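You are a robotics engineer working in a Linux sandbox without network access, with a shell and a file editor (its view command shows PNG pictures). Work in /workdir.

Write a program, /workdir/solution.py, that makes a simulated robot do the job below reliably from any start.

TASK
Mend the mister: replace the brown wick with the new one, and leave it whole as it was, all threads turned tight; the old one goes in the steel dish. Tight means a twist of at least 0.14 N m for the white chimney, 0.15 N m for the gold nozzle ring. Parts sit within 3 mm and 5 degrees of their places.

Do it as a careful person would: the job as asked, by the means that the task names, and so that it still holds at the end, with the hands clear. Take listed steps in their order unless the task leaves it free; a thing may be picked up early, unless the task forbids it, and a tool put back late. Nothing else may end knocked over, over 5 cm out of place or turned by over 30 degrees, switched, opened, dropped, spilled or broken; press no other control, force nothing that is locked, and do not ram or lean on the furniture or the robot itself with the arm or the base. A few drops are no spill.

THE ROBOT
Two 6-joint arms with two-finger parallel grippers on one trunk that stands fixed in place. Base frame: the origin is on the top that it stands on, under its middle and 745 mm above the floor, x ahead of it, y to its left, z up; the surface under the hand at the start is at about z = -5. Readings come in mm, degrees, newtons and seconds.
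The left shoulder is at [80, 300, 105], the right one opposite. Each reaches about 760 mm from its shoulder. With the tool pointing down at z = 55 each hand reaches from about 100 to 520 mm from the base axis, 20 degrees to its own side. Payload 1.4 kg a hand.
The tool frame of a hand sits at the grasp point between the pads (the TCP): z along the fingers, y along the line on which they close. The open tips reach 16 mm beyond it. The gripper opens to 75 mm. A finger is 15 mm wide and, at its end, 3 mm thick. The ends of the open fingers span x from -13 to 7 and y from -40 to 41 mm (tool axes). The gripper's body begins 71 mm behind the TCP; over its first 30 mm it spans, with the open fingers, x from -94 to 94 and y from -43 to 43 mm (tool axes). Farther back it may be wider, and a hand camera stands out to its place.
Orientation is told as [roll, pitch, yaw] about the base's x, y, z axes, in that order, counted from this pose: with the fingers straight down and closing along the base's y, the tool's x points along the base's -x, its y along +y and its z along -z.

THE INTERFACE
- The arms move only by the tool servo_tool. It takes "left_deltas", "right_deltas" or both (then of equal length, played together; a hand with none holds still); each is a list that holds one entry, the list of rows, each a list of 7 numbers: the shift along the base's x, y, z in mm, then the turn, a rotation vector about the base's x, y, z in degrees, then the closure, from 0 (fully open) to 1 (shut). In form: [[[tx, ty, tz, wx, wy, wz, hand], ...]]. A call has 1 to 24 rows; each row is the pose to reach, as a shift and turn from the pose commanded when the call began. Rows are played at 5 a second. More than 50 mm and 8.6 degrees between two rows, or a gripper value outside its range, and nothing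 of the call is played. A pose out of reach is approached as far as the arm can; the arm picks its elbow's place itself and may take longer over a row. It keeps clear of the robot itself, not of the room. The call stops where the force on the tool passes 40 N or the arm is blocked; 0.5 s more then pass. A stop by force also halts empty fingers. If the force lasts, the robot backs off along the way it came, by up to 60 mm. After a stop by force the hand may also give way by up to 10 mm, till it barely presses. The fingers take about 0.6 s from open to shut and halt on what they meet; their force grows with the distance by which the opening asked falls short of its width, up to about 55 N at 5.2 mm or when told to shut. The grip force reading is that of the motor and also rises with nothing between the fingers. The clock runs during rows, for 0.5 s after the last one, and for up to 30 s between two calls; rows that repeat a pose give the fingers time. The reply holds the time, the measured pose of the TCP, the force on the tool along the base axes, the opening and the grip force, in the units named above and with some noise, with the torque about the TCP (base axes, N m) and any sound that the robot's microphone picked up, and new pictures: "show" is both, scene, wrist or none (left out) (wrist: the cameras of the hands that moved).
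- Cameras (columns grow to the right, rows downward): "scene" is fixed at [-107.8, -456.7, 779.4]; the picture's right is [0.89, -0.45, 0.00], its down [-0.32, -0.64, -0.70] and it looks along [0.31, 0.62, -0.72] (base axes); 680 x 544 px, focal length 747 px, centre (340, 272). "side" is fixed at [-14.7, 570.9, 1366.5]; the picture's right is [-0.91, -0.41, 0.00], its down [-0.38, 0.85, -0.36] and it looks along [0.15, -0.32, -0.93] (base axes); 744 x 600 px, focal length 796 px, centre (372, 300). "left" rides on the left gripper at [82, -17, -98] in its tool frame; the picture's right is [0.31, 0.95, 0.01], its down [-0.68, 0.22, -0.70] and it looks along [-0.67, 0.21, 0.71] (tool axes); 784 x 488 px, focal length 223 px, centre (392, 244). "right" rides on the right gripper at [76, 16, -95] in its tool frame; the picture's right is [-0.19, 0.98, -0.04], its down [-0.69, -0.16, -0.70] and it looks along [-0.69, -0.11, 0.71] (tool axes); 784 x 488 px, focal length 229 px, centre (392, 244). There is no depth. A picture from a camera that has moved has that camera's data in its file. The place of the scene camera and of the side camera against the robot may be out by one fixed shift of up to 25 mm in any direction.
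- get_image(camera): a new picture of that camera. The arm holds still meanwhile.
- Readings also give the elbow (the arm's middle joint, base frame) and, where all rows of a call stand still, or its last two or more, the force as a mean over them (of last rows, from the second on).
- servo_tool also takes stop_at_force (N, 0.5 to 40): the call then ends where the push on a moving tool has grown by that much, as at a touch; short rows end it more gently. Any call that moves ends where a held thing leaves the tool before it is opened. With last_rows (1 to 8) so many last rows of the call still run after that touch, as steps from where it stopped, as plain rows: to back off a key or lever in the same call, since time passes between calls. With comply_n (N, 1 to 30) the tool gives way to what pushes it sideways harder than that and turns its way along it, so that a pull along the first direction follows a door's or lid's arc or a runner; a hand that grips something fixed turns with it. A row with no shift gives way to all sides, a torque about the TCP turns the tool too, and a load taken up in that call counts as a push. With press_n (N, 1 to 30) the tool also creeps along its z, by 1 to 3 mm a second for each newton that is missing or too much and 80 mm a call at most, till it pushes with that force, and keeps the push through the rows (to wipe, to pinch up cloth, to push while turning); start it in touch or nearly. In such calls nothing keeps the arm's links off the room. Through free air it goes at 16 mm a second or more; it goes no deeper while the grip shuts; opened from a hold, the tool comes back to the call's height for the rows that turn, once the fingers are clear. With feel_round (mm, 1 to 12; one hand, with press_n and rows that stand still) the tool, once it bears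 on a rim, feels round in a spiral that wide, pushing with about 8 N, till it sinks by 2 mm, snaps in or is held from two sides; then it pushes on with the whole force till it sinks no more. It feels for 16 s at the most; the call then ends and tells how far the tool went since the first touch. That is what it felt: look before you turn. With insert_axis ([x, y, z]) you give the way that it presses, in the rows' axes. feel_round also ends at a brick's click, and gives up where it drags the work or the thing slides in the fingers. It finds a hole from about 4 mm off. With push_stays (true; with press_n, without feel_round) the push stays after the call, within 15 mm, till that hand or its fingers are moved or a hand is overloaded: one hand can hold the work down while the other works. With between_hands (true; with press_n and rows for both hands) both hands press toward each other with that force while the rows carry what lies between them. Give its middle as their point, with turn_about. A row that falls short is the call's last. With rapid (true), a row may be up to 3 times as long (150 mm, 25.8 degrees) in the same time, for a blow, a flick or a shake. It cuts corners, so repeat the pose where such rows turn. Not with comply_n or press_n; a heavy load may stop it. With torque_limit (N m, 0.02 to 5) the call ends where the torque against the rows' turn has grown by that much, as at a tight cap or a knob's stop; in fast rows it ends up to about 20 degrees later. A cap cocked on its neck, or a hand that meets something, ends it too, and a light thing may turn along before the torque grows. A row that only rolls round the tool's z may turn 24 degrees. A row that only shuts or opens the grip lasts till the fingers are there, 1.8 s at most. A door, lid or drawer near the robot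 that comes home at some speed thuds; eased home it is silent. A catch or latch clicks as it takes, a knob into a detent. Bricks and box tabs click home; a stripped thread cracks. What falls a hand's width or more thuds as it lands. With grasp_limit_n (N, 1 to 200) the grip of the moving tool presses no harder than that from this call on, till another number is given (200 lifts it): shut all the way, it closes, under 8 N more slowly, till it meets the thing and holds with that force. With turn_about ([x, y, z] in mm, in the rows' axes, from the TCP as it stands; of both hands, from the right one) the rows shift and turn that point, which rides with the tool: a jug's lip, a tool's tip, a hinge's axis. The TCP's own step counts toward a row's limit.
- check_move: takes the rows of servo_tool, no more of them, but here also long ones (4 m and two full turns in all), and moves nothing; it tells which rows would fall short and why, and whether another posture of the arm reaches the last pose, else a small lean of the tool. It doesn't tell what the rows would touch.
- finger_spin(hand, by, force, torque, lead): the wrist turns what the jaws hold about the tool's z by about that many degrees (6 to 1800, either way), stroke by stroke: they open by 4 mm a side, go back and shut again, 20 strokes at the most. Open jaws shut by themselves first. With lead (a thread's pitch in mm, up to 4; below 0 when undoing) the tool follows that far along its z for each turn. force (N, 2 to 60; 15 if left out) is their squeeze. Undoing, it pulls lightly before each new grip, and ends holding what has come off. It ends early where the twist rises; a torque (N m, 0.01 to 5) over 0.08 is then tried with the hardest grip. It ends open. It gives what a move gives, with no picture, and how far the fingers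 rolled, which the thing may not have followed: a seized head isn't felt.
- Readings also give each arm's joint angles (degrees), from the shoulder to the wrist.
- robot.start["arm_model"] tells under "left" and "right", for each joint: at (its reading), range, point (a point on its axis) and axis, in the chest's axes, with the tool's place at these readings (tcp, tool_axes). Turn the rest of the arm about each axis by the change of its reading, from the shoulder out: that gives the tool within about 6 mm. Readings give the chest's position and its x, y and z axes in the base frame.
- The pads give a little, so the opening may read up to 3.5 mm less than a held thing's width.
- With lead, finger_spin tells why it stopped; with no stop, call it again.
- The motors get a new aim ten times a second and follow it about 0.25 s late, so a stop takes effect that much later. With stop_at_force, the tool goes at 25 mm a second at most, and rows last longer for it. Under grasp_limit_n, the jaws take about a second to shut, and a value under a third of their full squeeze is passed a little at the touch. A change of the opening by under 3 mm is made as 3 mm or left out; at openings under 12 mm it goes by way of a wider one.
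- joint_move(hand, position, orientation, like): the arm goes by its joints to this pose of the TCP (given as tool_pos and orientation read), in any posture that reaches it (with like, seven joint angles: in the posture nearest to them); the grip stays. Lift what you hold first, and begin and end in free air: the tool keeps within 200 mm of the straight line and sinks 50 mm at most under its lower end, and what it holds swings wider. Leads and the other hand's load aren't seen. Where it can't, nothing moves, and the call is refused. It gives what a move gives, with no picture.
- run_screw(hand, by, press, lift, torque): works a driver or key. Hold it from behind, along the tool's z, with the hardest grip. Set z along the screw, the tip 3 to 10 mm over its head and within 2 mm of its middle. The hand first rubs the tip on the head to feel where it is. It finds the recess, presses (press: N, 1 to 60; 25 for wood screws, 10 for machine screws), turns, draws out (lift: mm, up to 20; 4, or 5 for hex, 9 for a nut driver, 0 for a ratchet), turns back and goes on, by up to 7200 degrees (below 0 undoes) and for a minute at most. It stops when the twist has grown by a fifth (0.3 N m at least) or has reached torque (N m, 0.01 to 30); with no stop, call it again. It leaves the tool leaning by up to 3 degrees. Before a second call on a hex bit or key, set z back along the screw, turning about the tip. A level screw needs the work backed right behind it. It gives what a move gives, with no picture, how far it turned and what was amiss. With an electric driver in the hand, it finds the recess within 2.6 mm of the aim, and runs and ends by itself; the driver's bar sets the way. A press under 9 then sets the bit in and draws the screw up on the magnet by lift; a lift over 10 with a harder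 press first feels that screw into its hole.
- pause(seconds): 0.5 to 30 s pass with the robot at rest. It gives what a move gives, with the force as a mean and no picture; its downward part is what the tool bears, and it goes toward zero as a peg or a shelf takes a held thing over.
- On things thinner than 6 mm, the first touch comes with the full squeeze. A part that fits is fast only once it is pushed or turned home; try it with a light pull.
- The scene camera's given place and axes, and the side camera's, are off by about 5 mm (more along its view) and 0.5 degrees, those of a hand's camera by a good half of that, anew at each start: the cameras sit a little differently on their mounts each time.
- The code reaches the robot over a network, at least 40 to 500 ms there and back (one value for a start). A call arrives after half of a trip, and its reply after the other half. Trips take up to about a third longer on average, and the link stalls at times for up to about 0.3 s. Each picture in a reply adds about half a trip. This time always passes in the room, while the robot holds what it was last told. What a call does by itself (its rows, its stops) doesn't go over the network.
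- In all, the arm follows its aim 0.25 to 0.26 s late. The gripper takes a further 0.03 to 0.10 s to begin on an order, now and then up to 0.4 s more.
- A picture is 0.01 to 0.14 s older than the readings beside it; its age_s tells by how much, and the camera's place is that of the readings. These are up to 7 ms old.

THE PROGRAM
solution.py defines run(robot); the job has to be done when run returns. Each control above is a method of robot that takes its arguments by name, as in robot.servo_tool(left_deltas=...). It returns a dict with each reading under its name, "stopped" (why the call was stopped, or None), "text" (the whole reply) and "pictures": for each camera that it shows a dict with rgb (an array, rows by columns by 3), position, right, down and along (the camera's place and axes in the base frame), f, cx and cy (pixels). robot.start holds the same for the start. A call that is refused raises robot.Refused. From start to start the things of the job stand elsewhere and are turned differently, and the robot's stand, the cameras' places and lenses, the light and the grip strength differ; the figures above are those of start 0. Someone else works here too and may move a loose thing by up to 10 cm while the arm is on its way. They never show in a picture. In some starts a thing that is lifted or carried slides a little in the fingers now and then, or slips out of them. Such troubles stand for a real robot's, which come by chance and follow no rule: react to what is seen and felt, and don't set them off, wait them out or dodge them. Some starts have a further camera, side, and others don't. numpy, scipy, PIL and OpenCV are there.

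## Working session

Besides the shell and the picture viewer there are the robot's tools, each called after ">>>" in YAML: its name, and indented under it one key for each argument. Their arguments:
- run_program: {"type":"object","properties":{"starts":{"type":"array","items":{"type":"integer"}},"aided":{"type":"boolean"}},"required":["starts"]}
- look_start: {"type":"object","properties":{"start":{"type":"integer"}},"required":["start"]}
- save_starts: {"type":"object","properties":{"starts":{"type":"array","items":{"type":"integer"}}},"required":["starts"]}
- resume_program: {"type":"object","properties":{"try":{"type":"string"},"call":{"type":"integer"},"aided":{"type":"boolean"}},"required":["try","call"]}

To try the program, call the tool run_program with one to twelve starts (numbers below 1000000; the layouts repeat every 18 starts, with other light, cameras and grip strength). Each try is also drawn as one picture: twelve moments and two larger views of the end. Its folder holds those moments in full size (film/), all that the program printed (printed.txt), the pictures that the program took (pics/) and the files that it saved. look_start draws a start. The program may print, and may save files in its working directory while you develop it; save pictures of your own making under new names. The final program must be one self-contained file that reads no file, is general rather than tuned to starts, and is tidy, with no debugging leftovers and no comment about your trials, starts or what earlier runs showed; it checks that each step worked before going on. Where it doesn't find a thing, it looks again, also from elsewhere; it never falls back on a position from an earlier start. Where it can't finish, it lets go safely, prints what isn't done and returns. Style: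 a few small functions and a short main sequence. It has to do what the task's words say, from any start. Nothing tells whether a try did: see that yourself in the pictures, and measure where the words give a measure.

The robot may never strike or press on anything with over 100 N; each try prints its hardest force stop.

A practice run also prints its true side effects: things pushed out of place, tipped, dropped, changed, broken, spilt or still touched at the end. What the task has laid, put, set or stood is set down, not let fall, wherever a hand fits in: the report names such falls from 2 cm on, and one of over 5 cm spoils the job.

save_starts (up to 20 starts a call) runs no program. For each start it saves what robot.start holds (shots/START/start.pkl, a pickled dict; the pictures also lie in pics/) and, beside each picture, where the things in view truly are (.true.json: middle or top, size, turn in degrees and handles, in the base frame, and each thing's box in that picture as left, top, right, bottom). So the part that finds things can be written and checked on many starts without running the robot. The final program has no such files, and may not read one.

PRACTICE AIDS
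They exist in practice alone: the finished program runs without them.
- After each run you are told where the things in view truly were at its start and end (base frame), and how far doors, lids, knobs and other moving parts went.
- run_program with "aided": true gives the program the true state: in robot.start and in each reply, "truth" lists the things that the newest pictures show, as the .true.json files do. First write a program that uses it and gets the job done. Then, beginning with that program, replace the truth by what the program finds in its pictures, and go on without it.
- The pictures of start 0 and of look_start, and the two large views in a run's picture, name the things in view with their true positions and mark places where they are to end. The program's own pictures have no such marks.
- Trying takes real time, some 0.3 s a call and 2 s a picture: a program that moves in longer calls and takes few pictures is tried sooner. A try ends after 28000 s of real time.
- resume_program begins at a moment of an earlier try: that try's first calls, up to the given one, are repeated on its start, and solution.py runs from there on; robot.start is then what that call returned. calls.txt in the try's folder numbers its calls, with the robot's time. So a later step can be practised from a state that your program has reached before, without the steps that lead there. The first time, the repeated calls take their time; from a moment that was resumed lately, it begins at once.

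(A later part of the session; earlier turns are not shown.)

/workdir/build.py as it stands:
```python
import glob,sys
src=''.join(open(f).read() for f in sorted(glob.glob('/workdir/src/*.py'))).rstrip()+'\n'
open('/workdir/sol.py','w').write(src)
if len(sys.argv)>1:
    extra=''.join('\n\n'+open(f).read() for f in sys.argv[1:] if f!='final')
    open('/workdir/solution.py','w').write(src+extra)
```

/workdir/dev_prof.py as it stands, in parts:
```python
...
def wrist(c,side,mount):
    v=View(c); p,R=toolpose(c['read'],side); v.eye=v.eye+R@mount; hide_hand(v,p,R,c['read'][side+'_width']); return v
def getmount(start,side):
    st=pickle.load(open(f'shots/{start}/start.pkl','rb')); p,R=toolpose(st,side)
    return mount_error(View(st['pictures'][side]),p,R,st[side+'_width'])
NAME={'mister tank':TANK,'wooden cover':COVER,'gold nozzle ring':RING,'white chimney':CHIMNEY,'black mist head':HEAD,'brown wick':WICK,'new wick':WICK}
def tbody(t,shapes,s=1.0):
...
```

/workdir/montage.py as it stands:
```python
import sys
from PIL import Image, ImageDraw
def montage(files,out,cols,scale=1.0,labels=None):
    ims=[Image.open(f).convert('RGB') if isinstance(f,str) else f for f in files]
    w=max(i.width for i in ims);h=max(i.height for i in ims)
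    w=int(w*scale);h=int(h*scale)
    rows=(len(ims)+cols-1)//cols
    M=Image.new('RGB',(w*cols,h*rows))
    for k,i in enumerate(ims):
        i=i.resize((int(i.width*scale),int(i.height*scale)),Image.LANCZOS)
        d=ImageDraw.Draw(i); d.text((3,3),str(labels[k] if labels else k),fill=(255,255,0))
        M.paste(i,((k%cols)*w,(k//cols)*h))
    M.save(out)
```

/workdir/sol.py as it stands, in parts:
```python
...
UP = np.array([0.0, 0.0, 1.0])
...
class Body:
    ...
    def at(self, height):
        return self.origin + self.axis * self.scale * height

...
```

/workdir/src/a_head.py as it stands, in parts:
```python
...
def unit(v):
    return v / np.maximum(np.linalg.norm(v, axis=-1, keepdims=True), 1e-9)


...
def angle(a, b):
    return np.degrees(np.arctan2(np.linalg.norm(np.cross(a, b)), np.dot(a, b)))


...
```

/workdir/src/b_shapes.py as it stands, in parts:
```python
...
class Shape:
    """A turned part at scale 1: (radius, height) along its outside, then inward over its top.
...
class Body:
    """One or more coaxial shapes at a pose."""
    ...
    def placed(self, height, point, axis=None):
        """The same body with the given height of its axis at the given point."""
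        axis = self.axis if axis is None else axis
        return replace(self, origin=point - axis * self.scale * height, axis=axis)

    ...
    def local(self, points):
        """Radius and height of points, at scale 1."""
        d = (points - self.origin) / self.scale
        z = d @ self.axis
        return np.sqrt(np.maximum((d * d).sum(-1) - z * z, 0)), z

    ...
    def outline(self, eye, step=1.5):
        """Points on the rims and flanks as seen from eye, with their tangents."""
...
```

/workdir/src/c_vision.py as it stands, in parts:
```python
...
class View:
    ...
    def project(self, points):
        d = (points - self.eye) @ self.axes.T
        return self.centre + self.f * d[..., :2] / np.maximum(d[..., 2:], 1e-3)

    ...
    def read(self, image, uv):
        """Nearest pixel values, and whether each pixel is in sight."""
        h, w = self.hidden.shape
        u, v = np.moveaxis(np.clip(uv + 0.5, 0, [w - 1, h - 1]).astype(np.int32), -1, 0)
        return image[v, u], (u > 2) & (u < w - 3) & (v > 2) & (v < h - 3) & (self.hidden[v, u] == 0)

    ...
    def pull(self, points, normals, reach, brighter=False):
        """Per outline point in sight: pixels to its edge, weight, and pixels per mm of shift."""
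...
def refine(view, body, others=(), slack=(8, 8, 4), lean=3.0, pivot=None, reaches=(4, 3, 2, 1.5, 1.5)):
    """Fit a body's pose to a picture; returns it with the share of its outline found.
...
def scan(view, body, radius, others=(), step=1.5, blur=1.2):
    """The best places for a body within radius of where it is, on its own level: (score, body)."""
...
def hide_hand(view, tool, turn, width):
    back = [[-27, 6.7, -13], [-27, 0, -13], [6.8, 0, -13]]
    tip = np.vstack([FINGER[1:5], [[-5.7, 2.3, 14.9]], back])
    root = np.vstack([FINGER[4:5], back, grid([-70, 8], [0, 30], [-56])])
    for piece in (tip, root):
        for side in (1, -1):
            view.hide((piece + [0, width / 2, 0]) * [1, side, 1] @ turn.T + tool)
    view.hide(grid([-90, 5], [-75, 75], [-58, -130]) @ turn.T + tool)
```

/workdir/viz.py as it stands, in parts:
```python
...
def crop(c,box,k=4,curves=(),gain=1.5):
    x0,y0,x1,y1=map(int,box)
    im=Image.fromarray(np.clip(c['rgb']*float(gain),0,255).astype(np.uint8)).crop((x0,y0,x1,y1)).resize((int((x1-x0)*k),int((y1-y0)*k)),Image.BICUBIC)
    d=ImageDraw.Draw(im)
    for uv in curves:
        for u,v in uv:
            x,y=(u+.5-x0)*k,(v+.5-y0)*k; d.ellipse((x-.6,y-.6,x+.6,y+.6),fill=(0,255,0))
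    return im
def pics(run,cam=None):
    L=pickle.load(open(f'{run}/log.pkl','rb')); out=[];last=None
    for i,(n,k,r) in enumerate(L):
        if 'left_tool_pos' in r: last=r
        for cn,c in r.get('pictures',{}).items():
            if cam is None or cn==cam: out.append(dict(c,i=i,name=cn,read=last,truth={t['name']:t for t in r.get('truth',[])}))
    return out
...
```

View /workdir/start0/pics/000_scene.png

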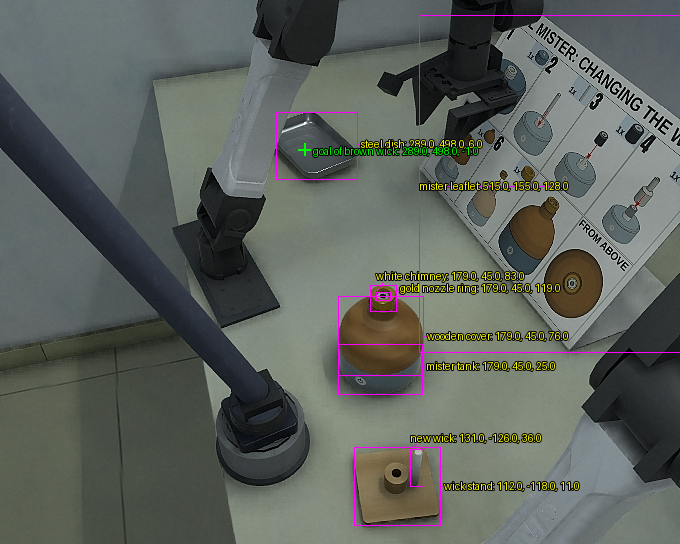

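```bash
cd /workdir; cat > lay.py <<'E'
import json,glob,numpy as np,pickle
def truth(s):
    T={}
    for f in glob.glob(f'/workdir/shots/{s}/pics/*.true.json'):
        d=json.load(open(f))
        d=d if isinstance(d,list) else d.get('things',d)
        for t in d: T[t['name']]=t
    return T
if __name__=='__main__':
  for s in range(18):
    T=truth(s);st=pickle.load(open(f'shots/{s}/start.pkl','rb'))
    f=lambda n:(np.round(T[n]['centre'][:2]).astype(int).tolist(),round(T[n]['yaw'])) if n in T else None
    print(s,'s=%.2f'%(T['mister tank']['size'][0]/105),'M',f('mister tank')[0],'W',f('new wick')[0],'St',f('wick stand'),'D',f('steel dish'),'L',f('mister leaflet'),'scene',np.round(st['pictures']['scene']['position']).astype(int).tolist())
E
python3 lay.py; python3 -c "
from lay import *
print(truth(0)['steel dish']);print(truth(0)['wick stand'])"; python3 - <<'E'
import sys;sys.path.insert(0,'/workdir')
from montage import montage
montage([f'/workdir/shots/{s}/pics/000_scene.png' for s in range(18)],'/workdir/m1.png',5,0.47,[str(s) for s in range(18)])
E
```

```text
0 s=1.00 M [179, 45] W [131, -126] St ([112, -118], -109) D ([289, 498], -84) L ([515, 155], -93) scene [-108, -457, 779]
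1 s=1.15 M [295, 314] W [-22, 198] St None D ([574, 295], -151) L ([351, -59], -151) scene [-230, -242, 667]
2 s=1.05 M [339, 163] W [207, 206] St ([180, 214], -143) D ([746, 62], 162) L ([459, -159], 175) scene [-1096, 305, 1504]
3 s=1.13 M [202, 157] W [151, -194] St ([170, -186], -79) D ([171, 442], -81) L ([431, 157], -92) scene [-373, -465, 625]
4 s=1.09 M [140, -49] W [213, -210] St ([198, -227], -95) D ([184, 400], -99) L ([487, 91], -101) scene [-592, -448, 997]
5 s=1.04 M [375, 241] W [162, 167] St ([150, 150], -160) D ([735, 180], 171) L ([454, -116], 174) scene [-71, 37, 620]
6 s=1.08 M [152, 42] W [36, -112] St ([50, -127], -86) D ([249, 414], -106) L ([472, 64], -113) scene [-499, -228, 1140]
7 s=1.06 M [349, 330] W [137, 166] St ([132, 148], -135) D ([647, 317], -179) L ([479, -58], -155) scene [658, 738, 810]
8 s=1.06 M [112, 81] W [-39, -88] St ([-43, -111], -106) D ([211, 494], -133) L ([314, 3], -117) scene [-95, -558, 674]
9 s=1.14 M [186, 173] W [103, -129] St ([121, -152], -100) D ([214, 432], -144) L ([485, 108], -116) scene [286, -383, 915]
10 s=1.12 M [167, 155] W [116, -103] St ([124, -121], -84) D ([27, 507], -69) L ([400, 233], -66) scene [-562, 492, 700]
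11 s=1.06 M [193, 202] W [26, 136] St ([11, 118], -160) D ([628, 164], -169) L ([376, -90], -176) scene [-639, 349, 799]
12 s=1.04 M [145, 75] W [89, -102] St ([105, -120], -81) D ([168, 553], -57) L ([450, 201], -97) scene [-294, -339, 864]
13 s=1.05 M [180, 86] W [145, -54] St ([166, -74], -73) D ([144, 475], -70) L ([447, 242], -99) scene [-272, -512, 688]
14 s=1.05 M [220, -111] W [144, -484] St ([125, -478], -74) D ([157, 130], -78) L ([464, -226], -85) scene [550, 258, 892]
15 s=1.04 M [148, 77] W [127, -95] St ([147, -110], -76) D ([280, 475], -100) L ([526, 121], -98) scene [-406, -756, 805]
16 s=1.11 M [163, 147] W [57, -114] St ([72, -127], -94) D ([177, 518], -90) L ([455, 118], -98) scene [-318, -547, 1143]
17 s=1.10 M [170, -44] W [52, 119] St ([52, 119], 97) D ([192, -467], 76) L None scene [454, 296, 951]
{'name': 'steel dish', 'centre': [289.0, 498.0, 6.0], 'size': [160.0, 103.0, 21.0], 'yaw': -84.0, 'tilt': 0, 'foot_top_z': [-5.0, 16.0], 'box': [551, 0, 784, 163]}
{'name': 'wick stand', 'centre': [112.0, -118.0, 11.0], 'size': [85.0, 85.0, 31.0], 'yaw': -109.0, 'tilt': 0, 'foot_top_z': [-5.0, 26.0]}
```

View /workdir/m1.png

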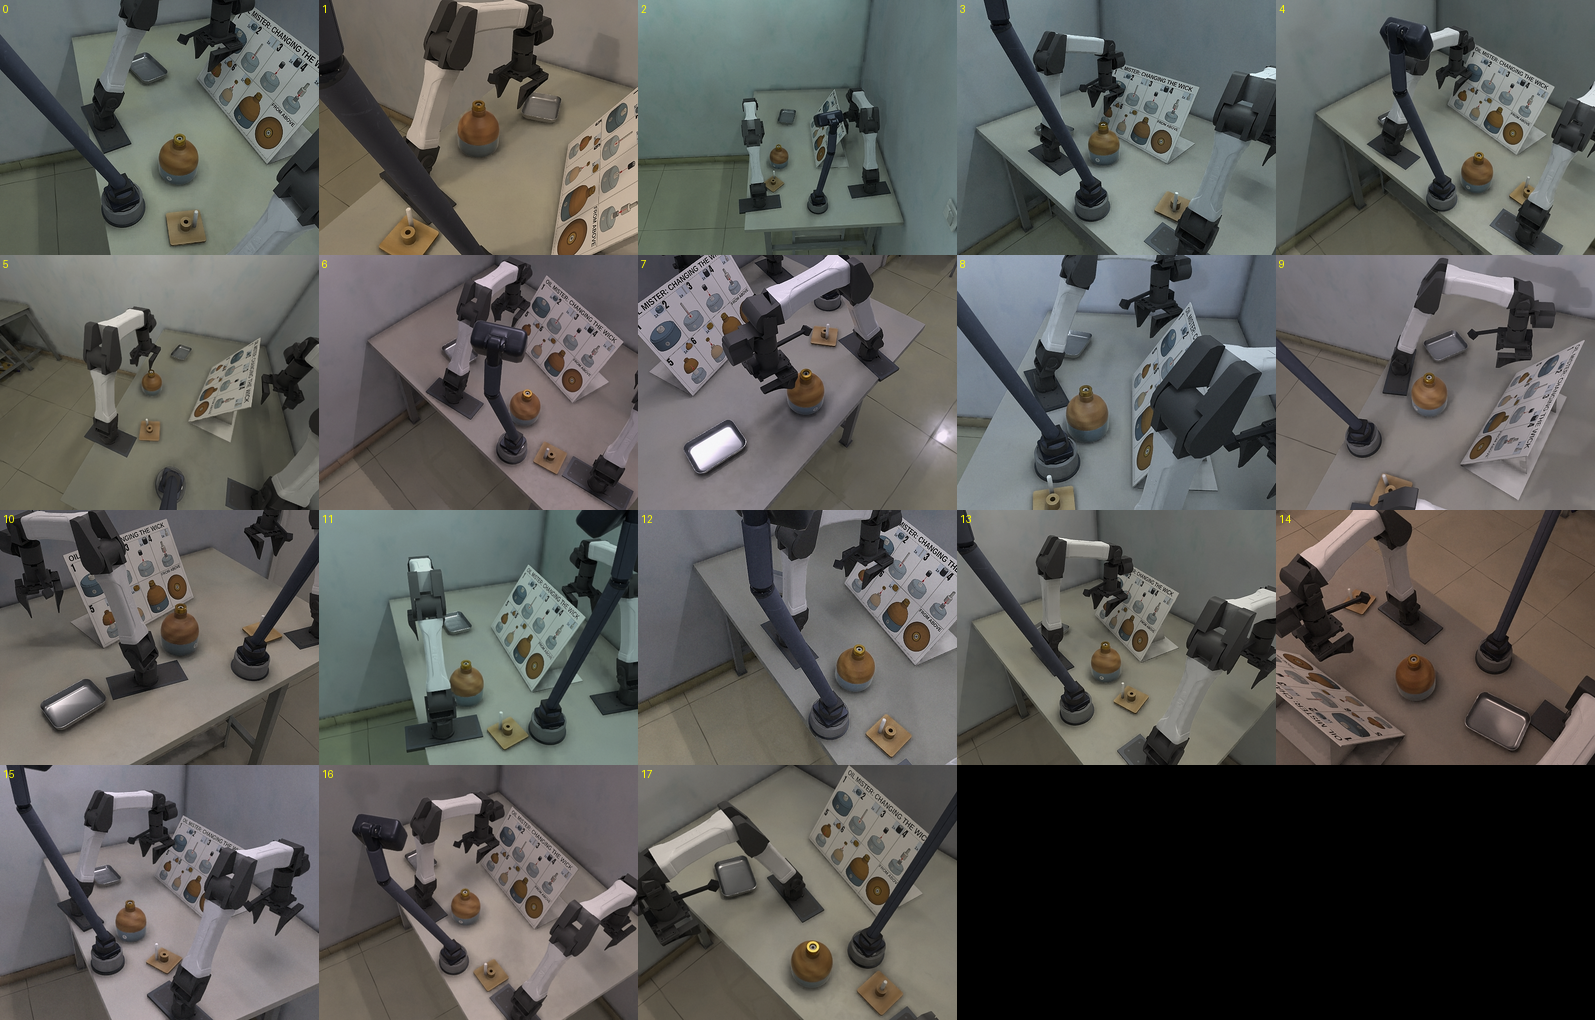

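```bash
cd /workdir; cat > dev_mask.py <<'E'
from dev_prof import *
m=getmount(0,'left')
P4=pics('runs/004_start0','left');P6=pics('runs/006_start0','left')
ims=[]
for c in (P4[3],P4[16],P6[5],P6[8]):
    v=wrist(c,'left',m)
    im=np.clip(c['rgb']*1.6,0,255).astype(np.uint8).copy()
    e=cv2.morphologyEx(v.hidden,cv2.MORPH_GRADIENT,np.ones((2,2)))
    im[e>0]=(0,255,0); ims.append(Image.fromarray(im))
    print(c['read']['left_width'],c['read']['left_tool_pos'],c['position'])
montage(ims,'m1.png',2)
E
python3 dev_mask.py
```

```text
44.4 [304.9, 159.2, 55.4] [223.9 185.7 154.5]
60.5 [170.5, 46.1, 130.0] [122.4 114.6 227.3]
52.1 [170.6, 48.0, 100.1] [107.  151.2 142.5]
24.2 [169.3, 48.4, 75.6] [121.5 117.5 172.8]
```

View /workdir/m1.png

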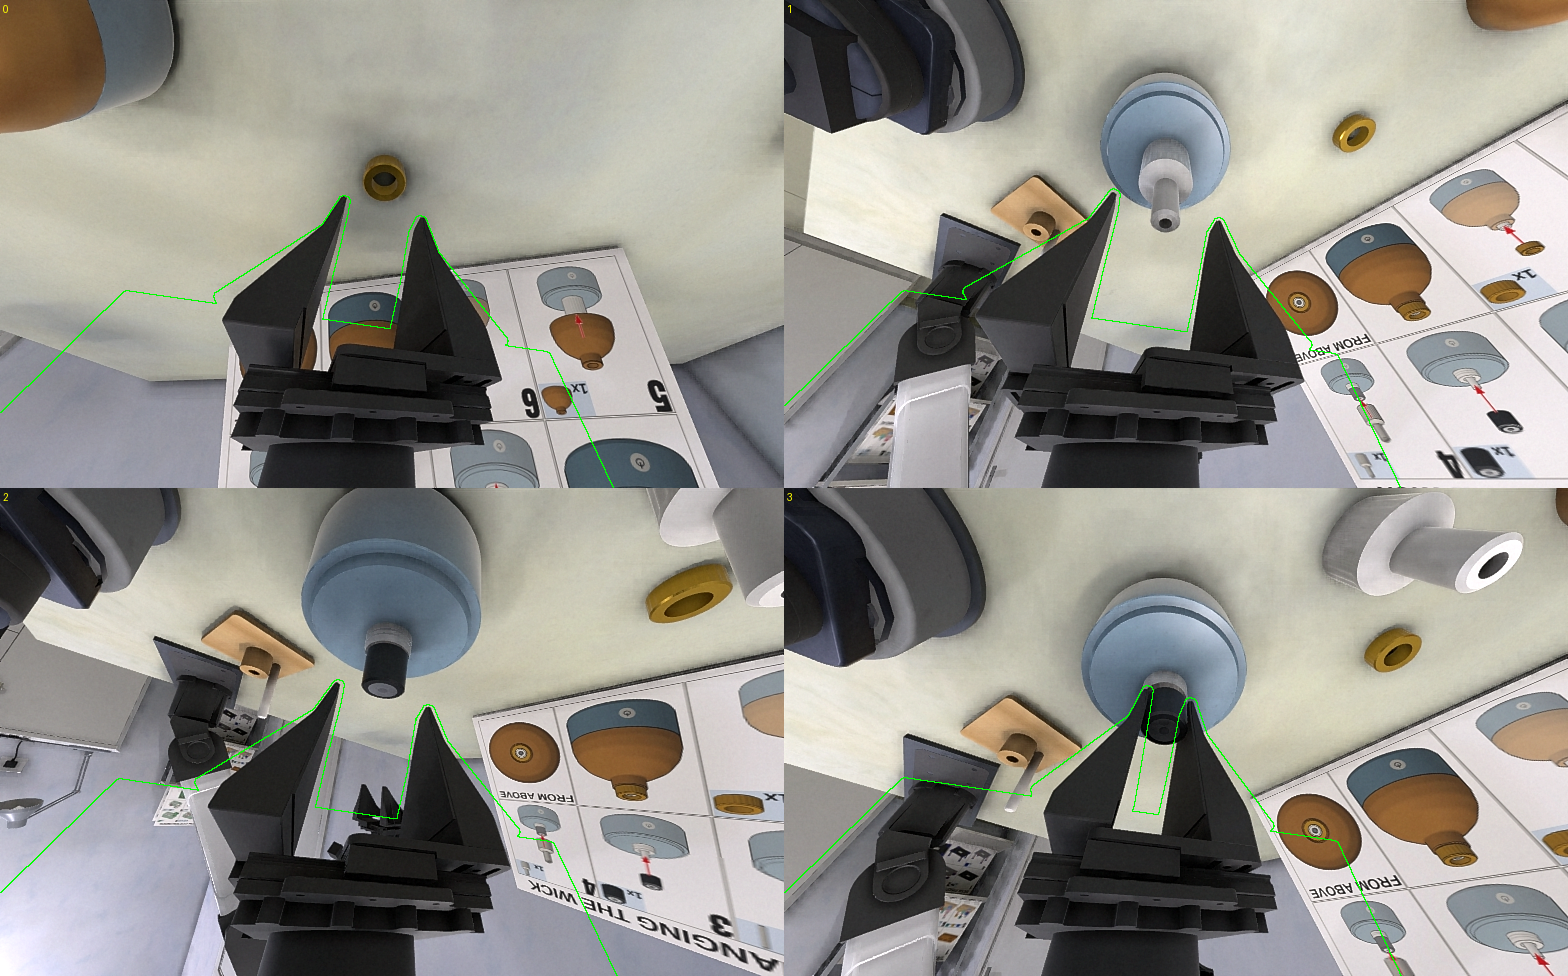

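```bash
cd /workdir; sed -i 's/view.hide(grid(\[-90, 5\], \[-75, 75\], \[-58, -130\])/view.hide(grid([-90, -5], [-48, 48], [-62, -130])/' src/c_vision.py; python3 build.py
cat > dev_list.py <<'E'
from dev_prof import *
for r in ('002','003','004','005','006','007','008','010'):
    P=pics(f'runs/{r}_start0','left')
    print(r,len(P))
    for k,c in enumerate(P):
        T=c['truth'];rd=c['read']
        s=' '.join(f"{n.split()[-1][:4]}{np.round(T[n]['centre']).astype(int).tolist()}".replace(' ','') for n in NAME if n in T and n not in('mister tank',))
        if k%3==0: print('  ',k,np.round(rd['left_tool_pos']).astype(int),np.round(rd['left_orientation']).astype(int),round(rd['left_width']),s[:110])
E
python3 dev_list.py | head -70
```

```text
002 15
   0 [400 296 130] [0 0 0] 75 cove[179,45,76] ring[179,45,119] chim[179,45,83] wick[131,-126,36]
   3 [180  42 150] [  0  -1 -65] 75 cove[179,45,76] ring[179,45,119] chim[179,45,83] wick[131,-126,36]
   6 [182  43 151] [  0   0 -62] 75 cove[179,45,76] ring[179,45,119] chim[179,45,83] wick[131,-126,36]
   9 [179  41 151] [  0   0 -68] 75 cove[179,45,76] ring[179,45,119] chim[179,45,83] wick[131,-126,36]
   12 [179  41 151] [  0   0 -67] 15 cove[179,45,76] ring[179,45,119] chim[179,45,83] wick[131,-126,36]
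003 11
   0 [400 296 130] [0 0 0] 75 cove[179,45,76] ring[179,45,119] chim[179,45,83] wick[131,-126,36]
   3 [177  47 131] [ -1   0 -56] 29 cove[179,46,76] ring[179,46,119] chim[179,46,83] wick[131,-126,36]
   6 [172  42 132] [ -2   1 -26] 28 cove[173,41,76] ring[174,41,119] chim[173,41,83] wick[131,-126,36]
   9 [169  50 142] [ -2  -1 -82] 43 cove[170,47,76] ring[171,47,122] chim[171,47,83] wick[131,-126,36]
004 18
   0 [171  48 167] [ -1  -2 -82] 28 cove[170,47,76] ring[172,45,146] chim[171,47,83] wick[131,-126,36]
   3 [305 159  55] [  0   0 -30] 44 cove[170,47,76] ring[302,164,2] chim[171,47,83] wick[131,-126,36]
   6 [169  47 118] [ -1 -26 -66] 32 cove[171,46,77] ring[302,164,2] chim[171,47,83] wick[131,-126,36]
   9 [170  46 191] [  0 -26 -67] 32 cove[172,46,150] ring[302,164,2] chim[171,47,83] wick[131,-126,36]
   12 [279 303  71] [  0 -24   1] 32 cove[279,304,33] ring[302,164,2] chim[171,47,83] wick[131,-126,36]
   15 [176  40 160] [  1  -2 -67] 60 cove[279,304,32] ring[302,164,2] chim[171,47,83] wick[131,-126,36]
005 16
   0 [172  46  91] [  0   0 -66] 60 cove[279,303,32] ring[302,163,2] chim[171,47,83] wick[131,-126,36]
   3 [170  50  80] [   0    1 -146] 36 cove[279,303,32] ring[302,163,2] chim[171,47,83] wick[131,-126,36]
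   6 [169  50  81] [   0    0 -103] 36 cove[279,303,32] ring[302,163,2] chim[171,47,83] wick[131,-126,36]
   9 [165  46  78] [ 0  2 11] 36 cove[279,303,32] ring[302,163,2] chim[167,47,87] wick[131,-126,36]
   12 [167  46  78] [ 5  2 13] 36 cove[279,303,32] ring[302,163,2] chim[169,45,90] wick[131,-126,36]
   15 [171  46 136] [  0   4 -70] 36 cove[279,303,32] ring[302,163,2] chim[173,43,148] head[170,49,67] wick[131,-126,36]
006 18
   0 [214 171  40] [  0   0 -40] 36 cove[279,303,32] ring[302,163,2] chim[215,172,54] head[172,47,67] wick[131,-126,36]
   3 [166  50 133] [  0   0 -67] 52 cove[279,303,32] ring[302,163,2] chim[215,174,34] head[172,47,67] wick[131,-126,36]
   6 [170  50  75] [  0   0 -66] 52 cove[279,303,32] ring[302,163,2] chim[215,174,34] head[172,47,67] wick[131,-126,36]
   9 [169  48  79] [  0   0 -66] 24 cove[279,303,32] ring[302,163,2] chim[215,174,34] head[173,47,71] wick[131,-126,36]
   12 [242  98  30] [  0   0 -48] 24 cove[279,303,32] ring[302,163,2] chim[215,174,34] head[246,98,25] wick[171,48,39] wick[131,-126,36]
   15 [167  53 132] [  0   0 -66] 52 cove[279,303,32] ring[302,163,2] chim[215,174,34] head[243,100,6] wick[171,48,39] wick[131,-126,36]
007 44
   0 [171  47 100] [  0 -30 -67] 52 cove[279,303,32] ring[302,163,2] chim[215,174,34] head[243,100,6] wick[171,48,39] wick[131,-126,36]
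   3 [170  48  91] [  0 -31 -66] 14 cove[279,303,32] ring[302,163,2] chim[215,174,34] head[243,100,6] wick[170,52,39] wick[131,-126,36]
   6 [303 507  92] [ 0 13 41] 0 cove[279,303,32] ring[302,163,2] chim[215,174,34] head[243,100,6] wick[131,-126,36]
   9 [300 506  92] [ 0 13 41] 30 cove[279,303,32] ring[302,163,2] chim[215,174,34] head[243,100,6] wick[131,-126,36]
   12 [ 131 -124   65] [  0 -26 -80] 45 cove[279,303,32] ring[302,163,2] chim[215,174,34] head[243,100,6] wick[131,-126,36]
   15 [ 131 -128  146] [  0 -26 -81] 8 cove[279,303,32] ring[302,163,2] chim[215,174,34] head[243,100,6] wick[134,-129,118]
   18 [169  54 123] [  0 -24 -67] 8 cove[279,303,32] ring[302,163,2] chim[215,174,34] head[243,100,6] wick[171,51,39] wick[172,50,105]
   21 [175  34 119] [  1 -33 -68] 9 cove[279,303,32] ring[302,163,2] chim[215,174,34] head[243,100,6] wick[171,52,39] wick[177,36,102]
   24 [184  13 154] [  1 -39 -67] 38 cove[279,303,32] ring[302,163,2] chim[215,174,34] head[243,100,6] wick[171,52,39] wick[196,-7,25]
   27 [244  96 111] [  0   0 -48] 24 cove[279,303,32] ring[302,163,2] chim[215,174,34] head[244,99,103] wick[171,52,39] wick[196,-7,25]
   30 [169  49 102] [  0   1 -65] 24 cove[279,303,32] ring[302,163,2] chim[215,174,34] head[171,49,92] wick[171,52,39] wick[196,-7,25]
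   33 [172  45 144] [  0   0 -66] 49 cove[279,303,32] ring[302,163,2] chim[215,174,34] head[173,51,67] wick[196,-7,25]
   36 [222 169 135] [  0  -2 -39] 36 cove[279,303,32] ring[302,163,2] chim[219,174,134] head[173,51,67] wick[196,-7,25]
   39 [169  50 128] [  0   1 -66] 36 cove[279,303,32] ring[302,163,2] chim[170,51,124] head[173,51,67] wick[196,-7,25]
   42 [171  46 128] [  0   1 -66] 36 cove[279,303,32] ring[302,163,2] chim[171,47,124] head[173,51,67] wick[196,-7,25]
008 46
   0 [170  48  93] [  0   2 -66] 36 cove[279,303,32] ring[302,163,2] chim[171,52,89] head[172,51,67] wick[171,51,39] wick[195,-7,26]
   3 [169  50  85] [ -2  -1 -63] 36 cove[279,303,32] ring[302,163,2] chim[171,51,88] head[172,51,67] wick[171,51,39] wick[195,-7,26]
   6 [170  52  84] [  -1   -1 -146] 36 cove[279,303,32] ring[302,163,2] chim[173,51,87] head[174,51,67] wick[173,52,40] wick[195,-8,26]
   9 [170  52  86] [ -1   0 -64] 36 cove[279,303,32] ring[302,163,2] chim[172,52,86] head[173,52,67] wick[172,52,39] wick[195,-8,26]
   12 [171  54  84] [   1    0 -146] 36 cove[279,303,32] ring[302,163,2] chim[173,52,86] head[174,52,67] wick[173,52,39] wick[195,-8,26]
   15 [168  52  85] [  0   0 -64] 36 cove[279,303,32] ring[302,163,2] chim[172,53,85] head[173,52,67] wick[172,52,39] wick[195,-8,26]
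   18 [171  54  83] [   1    1 -146] 36 cove[279,303,32] ring[302,163,2] chim[172,53,84] head[173,52,67] wick[172,52,39] wick[195,-8,26]
   21 [169  52  86] [  0  -1 -64] 36 cove[279,303,32] ring[302,163,2] chim[172,53,84] head[173,52,67] wick[172,53,39] wick[195,-8,26]
   24 [170  54  85] [   1    0 -146] 36 cove[279,303,32] ring[302,163,2] chim[172,53,83] head[173,52,67] wick[172,53,39] wick[195,-8,26]
   27 [170  51  87] [ 0  1 14] 36 cove[279,303,32] ring[302,163,2] chim[172,53,83] head[173,53,66] wick[172,53,39] wick[195,-8,26]
   30 [169  51  86] [0 1 6] 36 cove[279,303,32] ring[302,163,2] chim[172,53,83] head[173,52,66] wick[172,53,39] wick[195,-8,26]
   33 [169  51  85] [-1  1  6] 36 cove[279,303,32] ring[302,163,2] chim[171,53,83] head[172,52,66] wick[171,53,39] wick[195,-8,26]
   36 [169  51  85] [-1  1 18] 36 cove[279,303,32] ring[302,163,2] chim[171,53,83] head[172,52,66] wick[171,53,39] wick[195,-8,26]
   39 [169  51  85] [-1  1 32] 36 cove[279,303,32] ring[302,163,2] chim[171,53,83] head[172,52,66] wick[171,52,39] wick[195,-8,26]
   42 [169  51  85] [-1  1 44] 36 cove[279,303,32] ring[302,163,2] chim[171,53,83] head[172,52,66] wick[171,52,39] wick[195,-8,26]
   45 [169  50  85] [ 0  1 56] 36 cove[279,303,32] ring[302,163,2] chim[171,52,83] head[172,52,66] wick[171,52,39] wick[195,-8,26]
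010 50
   0 [169  50  85] [ 0  1 56] 36 cove[279,303,32] ring[302,163,2] chim[171,52,83] wick[195,-8,26]
   3 [277 303  74] [  0 -25   0] 60 cove[279,303,32] ring[302,163,2] chim[170,52,83] wick[195,-8,26]
   6 [172  52 219] [  0 -24 -65] 31 cove[174,48,169] ring[302,163,2] chim[170,52,83] wick[195,-8,26]
   9 [173  56 220] [  0 -24 -65] 31 cove[175,52,170] ring[302,163,2] chim[170,52,83] wick[195,-8,26]Exception ignored on flushing sys.stdout:
BrokenPipeError: [Errno 32] Broken pipe
```

```bash
cd /workdir; cat > dev_zoom.py <<'E'
from dev_prof import *
m=getmount(0,'left')
P=lambda r:pics(f'runs/{r}_start0','left')
P4,P6,P7,P10=P('004'),P('006'),P('007'),P('010')
ims=[]
def z(c,name,R,k,g=1.7):
    v=wrist(c,'left',m);uv=v.project(np.array(c['truth'][name]['centre']));ims.append(crop(c,(uv[0]-R,uv[1]-R,uv[0]+R,uv[1]+R),k,gain=g))
z(P6[5],'mister tank',110,2.3);z(P7[0],'brown wick',63,4);z(P6[1],'white chimney',84,3);z(P4[5],'wooden cover',126,2);z(P7[14],'new wick',84,3);z(P6[13],'black mist head',42,6,3)
montage(ims,'m1.png',3)
E
python3 dev_zoom.py
```

```text
(no output)
```

View /workdir/m1.png

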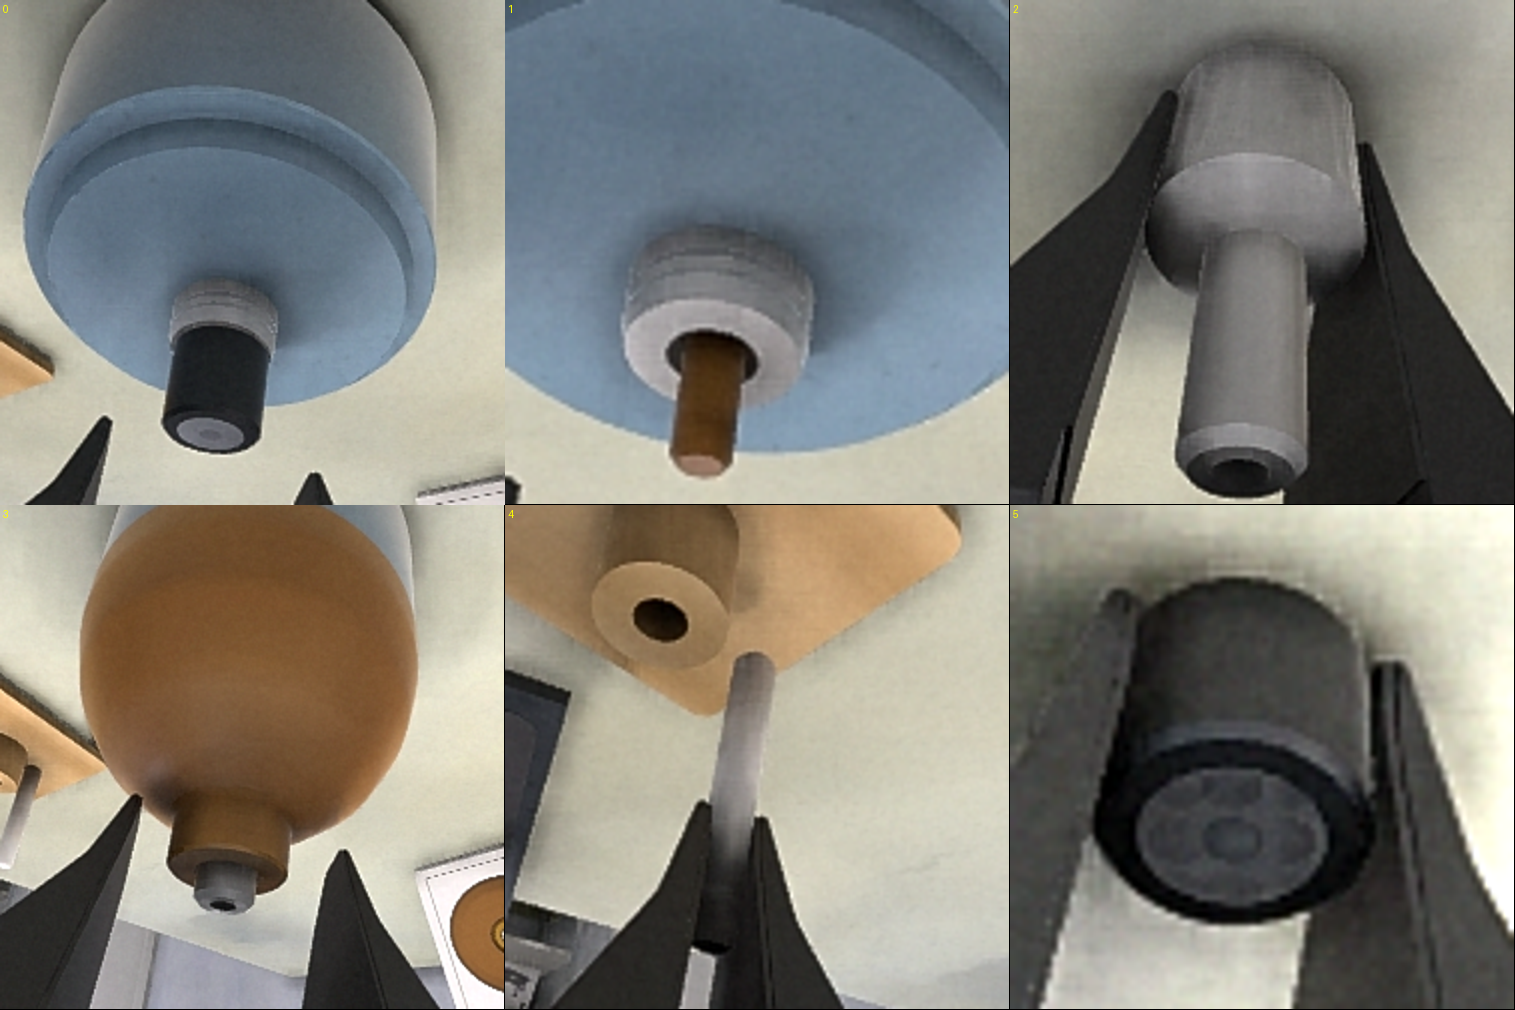

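```bash
cd /workdir; cat > dev_bundle.py <<'E'
from dev_prof import *
import sys
m=getmount(0,'left')
par=dict(tr=52.5,tl=44,sr=47,sh=49,nr=14,nh=60.1,br=7,wr=4.7,wc=3.6,wz=75.8,hr=12.5,hz=81.8,hc=11,hd=8,cr=18.8,ch=87,pr=8.3,pz=123.8,pc=6.3,po=3.5,
  d1=52.5,d2=51,d3=47.5,d4=42,d5=34,d6=25,dz=104,dn=16.5,do=9.5,rr=14.6,ro=9,rc=13.6,rz=129.2,tb=52.5,d0=52.5)
def shapes(p):
    g=type('P',(),p)
    return dict(T=Shape('tank',((g.tb,0),(g.tr,g.tl),(g.sr,g.tl),(g.sr,g.sh),(g.nr,g.sh),(g.nr,g.nh),(g.br,g.nh)),(0,1,2,3,4,5,6)),
     W=Shape('wick',((g.wc,11.3),(g.wr,11.3+77-g.wz),(g.wr,g.wz),(g.wc,77)),(0,3)),
     H=Shape('head',((g.hr,60.1),(g.hr,g.hz),(g.hc,83.3),(g.hd,83.3)),(0,1,3)),
     C=Shape('chimney',((g.cr,48.9),(g.cr,g.ch),(g.pr,g.ch),(g.pr,g.pz),(g.pc,126.3),(g.po,126.3)),(0,1,2,3,5)),
     D=Shape('cover',((g.d0,44),(g.d1,56),(g.d2,66),(g.d3,76),(g.d4,85),(g.d5,93),(g.d6,99.5),(g.dn,g.dz),(g.dn,117.05),(g.do,117.05)),(0,7,8,9)),
     R=Shape('ring',((g.rr,117.05),(g.rr,g.rz),(g.rc,130.2),(g.ro,130.2)),(0,1,3)))
K={'mister tank':'T','wooden cover':'D','gold nozzle ring':'R','white chimney':'C','black mist head':'H','brown wick':'W','new wick':'W'}
def groups(c,S):
    T=c['truth'];out=[];main=None
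    B={n:Body((S[K[n]],),np.zeros(3),UP,1.0).placed((S[K[n]].foot+S[K[n]].top)/2,np.array(T[n]['centre'])) for n in K if n in T and T[n]['tilt']<8}
    if 'mister tank' in B:
        t=B['mister tank'];names=[n for n in B if np.linalg.norm(B[n].origin-t.origin)<2.1 and n!='brown wick']
        out.append(([K[n] for n in names],t.origin))
    else: names=[]
    for n in B:
        if n not in names: out.append(([K[n]],B[n].origin))
    return out
def mk(o,S): return Body(tuple(S[k] for k in o['k']),o['o'],o['a'],1.0)
S=shapes(par);obs=[]
for r,idx in (('002',(3,4,5)),('003',(1,9,10)),('004',(2,3,4,5,6,8,9,12,13,14,15,16,17)),('005',(0,14,15)),('006',range(0,18)),('007',(0,1,10,11,12,14,15,17,18,26,27,29,30,32,33,34,35,36,38,39)),('010',(2,3,5,6,11,12,13,14,15,16,17,18))):
    P=pics(f'runs/{r}_start0','left')
    for i in idx:
        c=P[i];v=wrist(c,'left',m);G=[dict(k=k,o=o,a=UP,v=v,c=c,id=(r,i)) for k,o in groups(c,S)]
        for o in G:
            b=mk(o,S);mid=b.at(np.mean([(s.foot+s.top)/2 for s in b.shapes]));d=mid-v.eye
            if np.linalg.norm(d)>240 or angle(d,v.axes[2])>42: continue
            o['oth']=[x for x in G if x is not o];obs.append(o)
good=[]
for o in obs:
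    b=mk(o,S);oth=[mk(x,S) for x in o['oth']]
    f=scan(o['v'],b,9,oth)
    if not f: continue
    b,q=refine(o['v'],f[0][1],oth);o['o'],o['a']=b.origin,b.axis
    if q>0.45: good.append(o)
print(len(obs),len(good),{k:sum(k in o['k'] for o in good) for k in 'TWHCDR'})
names=list(par);p0=np.array([par[n] for n in names])
def dcorner(k):
    base=np.array(shapes(par)[k].profile,float);return np.stack([np.array(shapes({**par,n:par[n]+1})[k].profile,float)-base for n in names],-1)
for it,reach in enumerate((3,3,2.5,2,2,1.5,1.5,1.5,1.5)):
    S=shapes(par);H=np.eye(len(names))/4.;g=(p0-[par[n] for n in names])/4.;Q=[]
    for o in good:
        oth=[mk(x,S) for x in o['oth']];b,q=refine(o['v'],mk(o,S),oth,reaches=(reach,reach));o['o'],o['a']=b.origin,b.axis;o['q']=q
        pts,miss,w,slope=o['v'].pull(*o['v'].outline(b,oth),reach)
        r,z=b.local(pts);rad=unit(pts-b.origin-z[:,None]*b.axis)
        best=np.full(len(pts),9e9);D=np.zeros((len(pts),2,len(names)))
        for k in o['k']:
            pr=np.array(S[k].profile,float);dc=dcorner(k)
            for j in range(len(pr)-1):
                e=pr[j+1]-pr[j];u=np.clip((np.c_[r,z]-pr[j])@e/(e@e),0,1);d=np.linalg.norm(np.c_[r,z]-pr[j]-u[:,None]*e,axis=1);s=d<best-1e-6
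                best[s]=d[s];D[s]=(1-u[s])[:,None,None]*dc[j]+u[s][:,None,None]*dc[j+1]
        Jp=(slope*rad).sum(1)[:,None]*D[:,0]+(slope@b.axis)[:,None]*D[:,1]
        Jx=np.c_[slope,np.cross(pts-pts.mean(0),slope)];w=w/(1+(miss/(.15+.25*reach))**2)**2
        A=np.linalg.inv(Jx.T*w@Jx+np.diag(1/np.r_[4,4,4,[.04]*3]**2));B=Jp.T*w@Jx
        H+=Jp.T*w@Jp-B@A@B.T;g+=Jp.T*w@miss-B@A@(Jx.T*w@miss)
    fix=[names.index(n) for n in ('tr','nh','cr','hr','d0')]
    for j in fix: H[j,j]+=1e4;g[j]+=1e4*(p0[j]-par[names[j]])
    st=np.linalg.solve(H,g)
    for n,s in zip(names,st): par[n]+=s
    print(it,np.mean([o['q'] for o in good]).round(3),np.abs(st).max().round(2))
print({n:round(float(x),1) for n,x in par.items()})
S=shapes(par);ims=[];seen={}
for o in good:
    key=''.join(o['k']);seen[key]=seen.get(key,0)+1
    if seen[key] in (2,6):
        b=mk(o,S);Pt,_=o['v'].outline(b,[mk(x,S) for x in o['oth']]);uv=o['v'].project(Pt);uv=uv[o['v'].read(o['v'].hidden,uv)[1]]
        c0=(uv.min(0)+uv.max(0))/2;R=np.ptp(uv,axis=0).max()/2+6;ims.append(crop(o['c'],(*(c0-R),*(c0+R)),170/R,[uv],1.8))
montage(ims,'m1.png',5)
E
time python3 dev_bundle.py
```

```text
126 124 {'T': 48, 'W': 19, 'H': 29, 'C': 35, 'D': 24, 'R': 17}
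0 0.7 0.69
1 0.724 0.74
2 0.756 0.61
3 0.785 0.42
4 0.793 0.3
5 0.81 0.16
6 0.811 0.15
7 0.814 0.17
8 0.816 0.15
{'tr': 52.5, 'tl': 43.5, 'sr': 46.3, 'sh': 48.2, 'nr': 14.0, 'nh': 60.1, 'br': 6.8, 'wr': 4.7, 'wc': 3.6, 'wz': 75.8, 'hr': 12.5, 'hz': 81.8, 'hc': 11.0, 'hd': 8.5, 'cr': 18.8, 'ch': 84.8, 'pr': 8.4, 'pz': 124.4, 'pc': 6.3, 'po': 3.6, 'd1': 52.5, 'd2': 50.8, 'd3': 46.8, 'd4': 40.7, 'd5': 31.0, 'd6': 22.7, 'dz': 103.5, 'dn': 16.7, 'do': 9.3, 'rr': 14.6, 'ro': 9.1, 'rc': 13.6, 'rz': 130.0, 'tb': 52.5, 'd0': 52.5}
real	0m20.035s
user	0m18.894s
sys	0m0.987s
```

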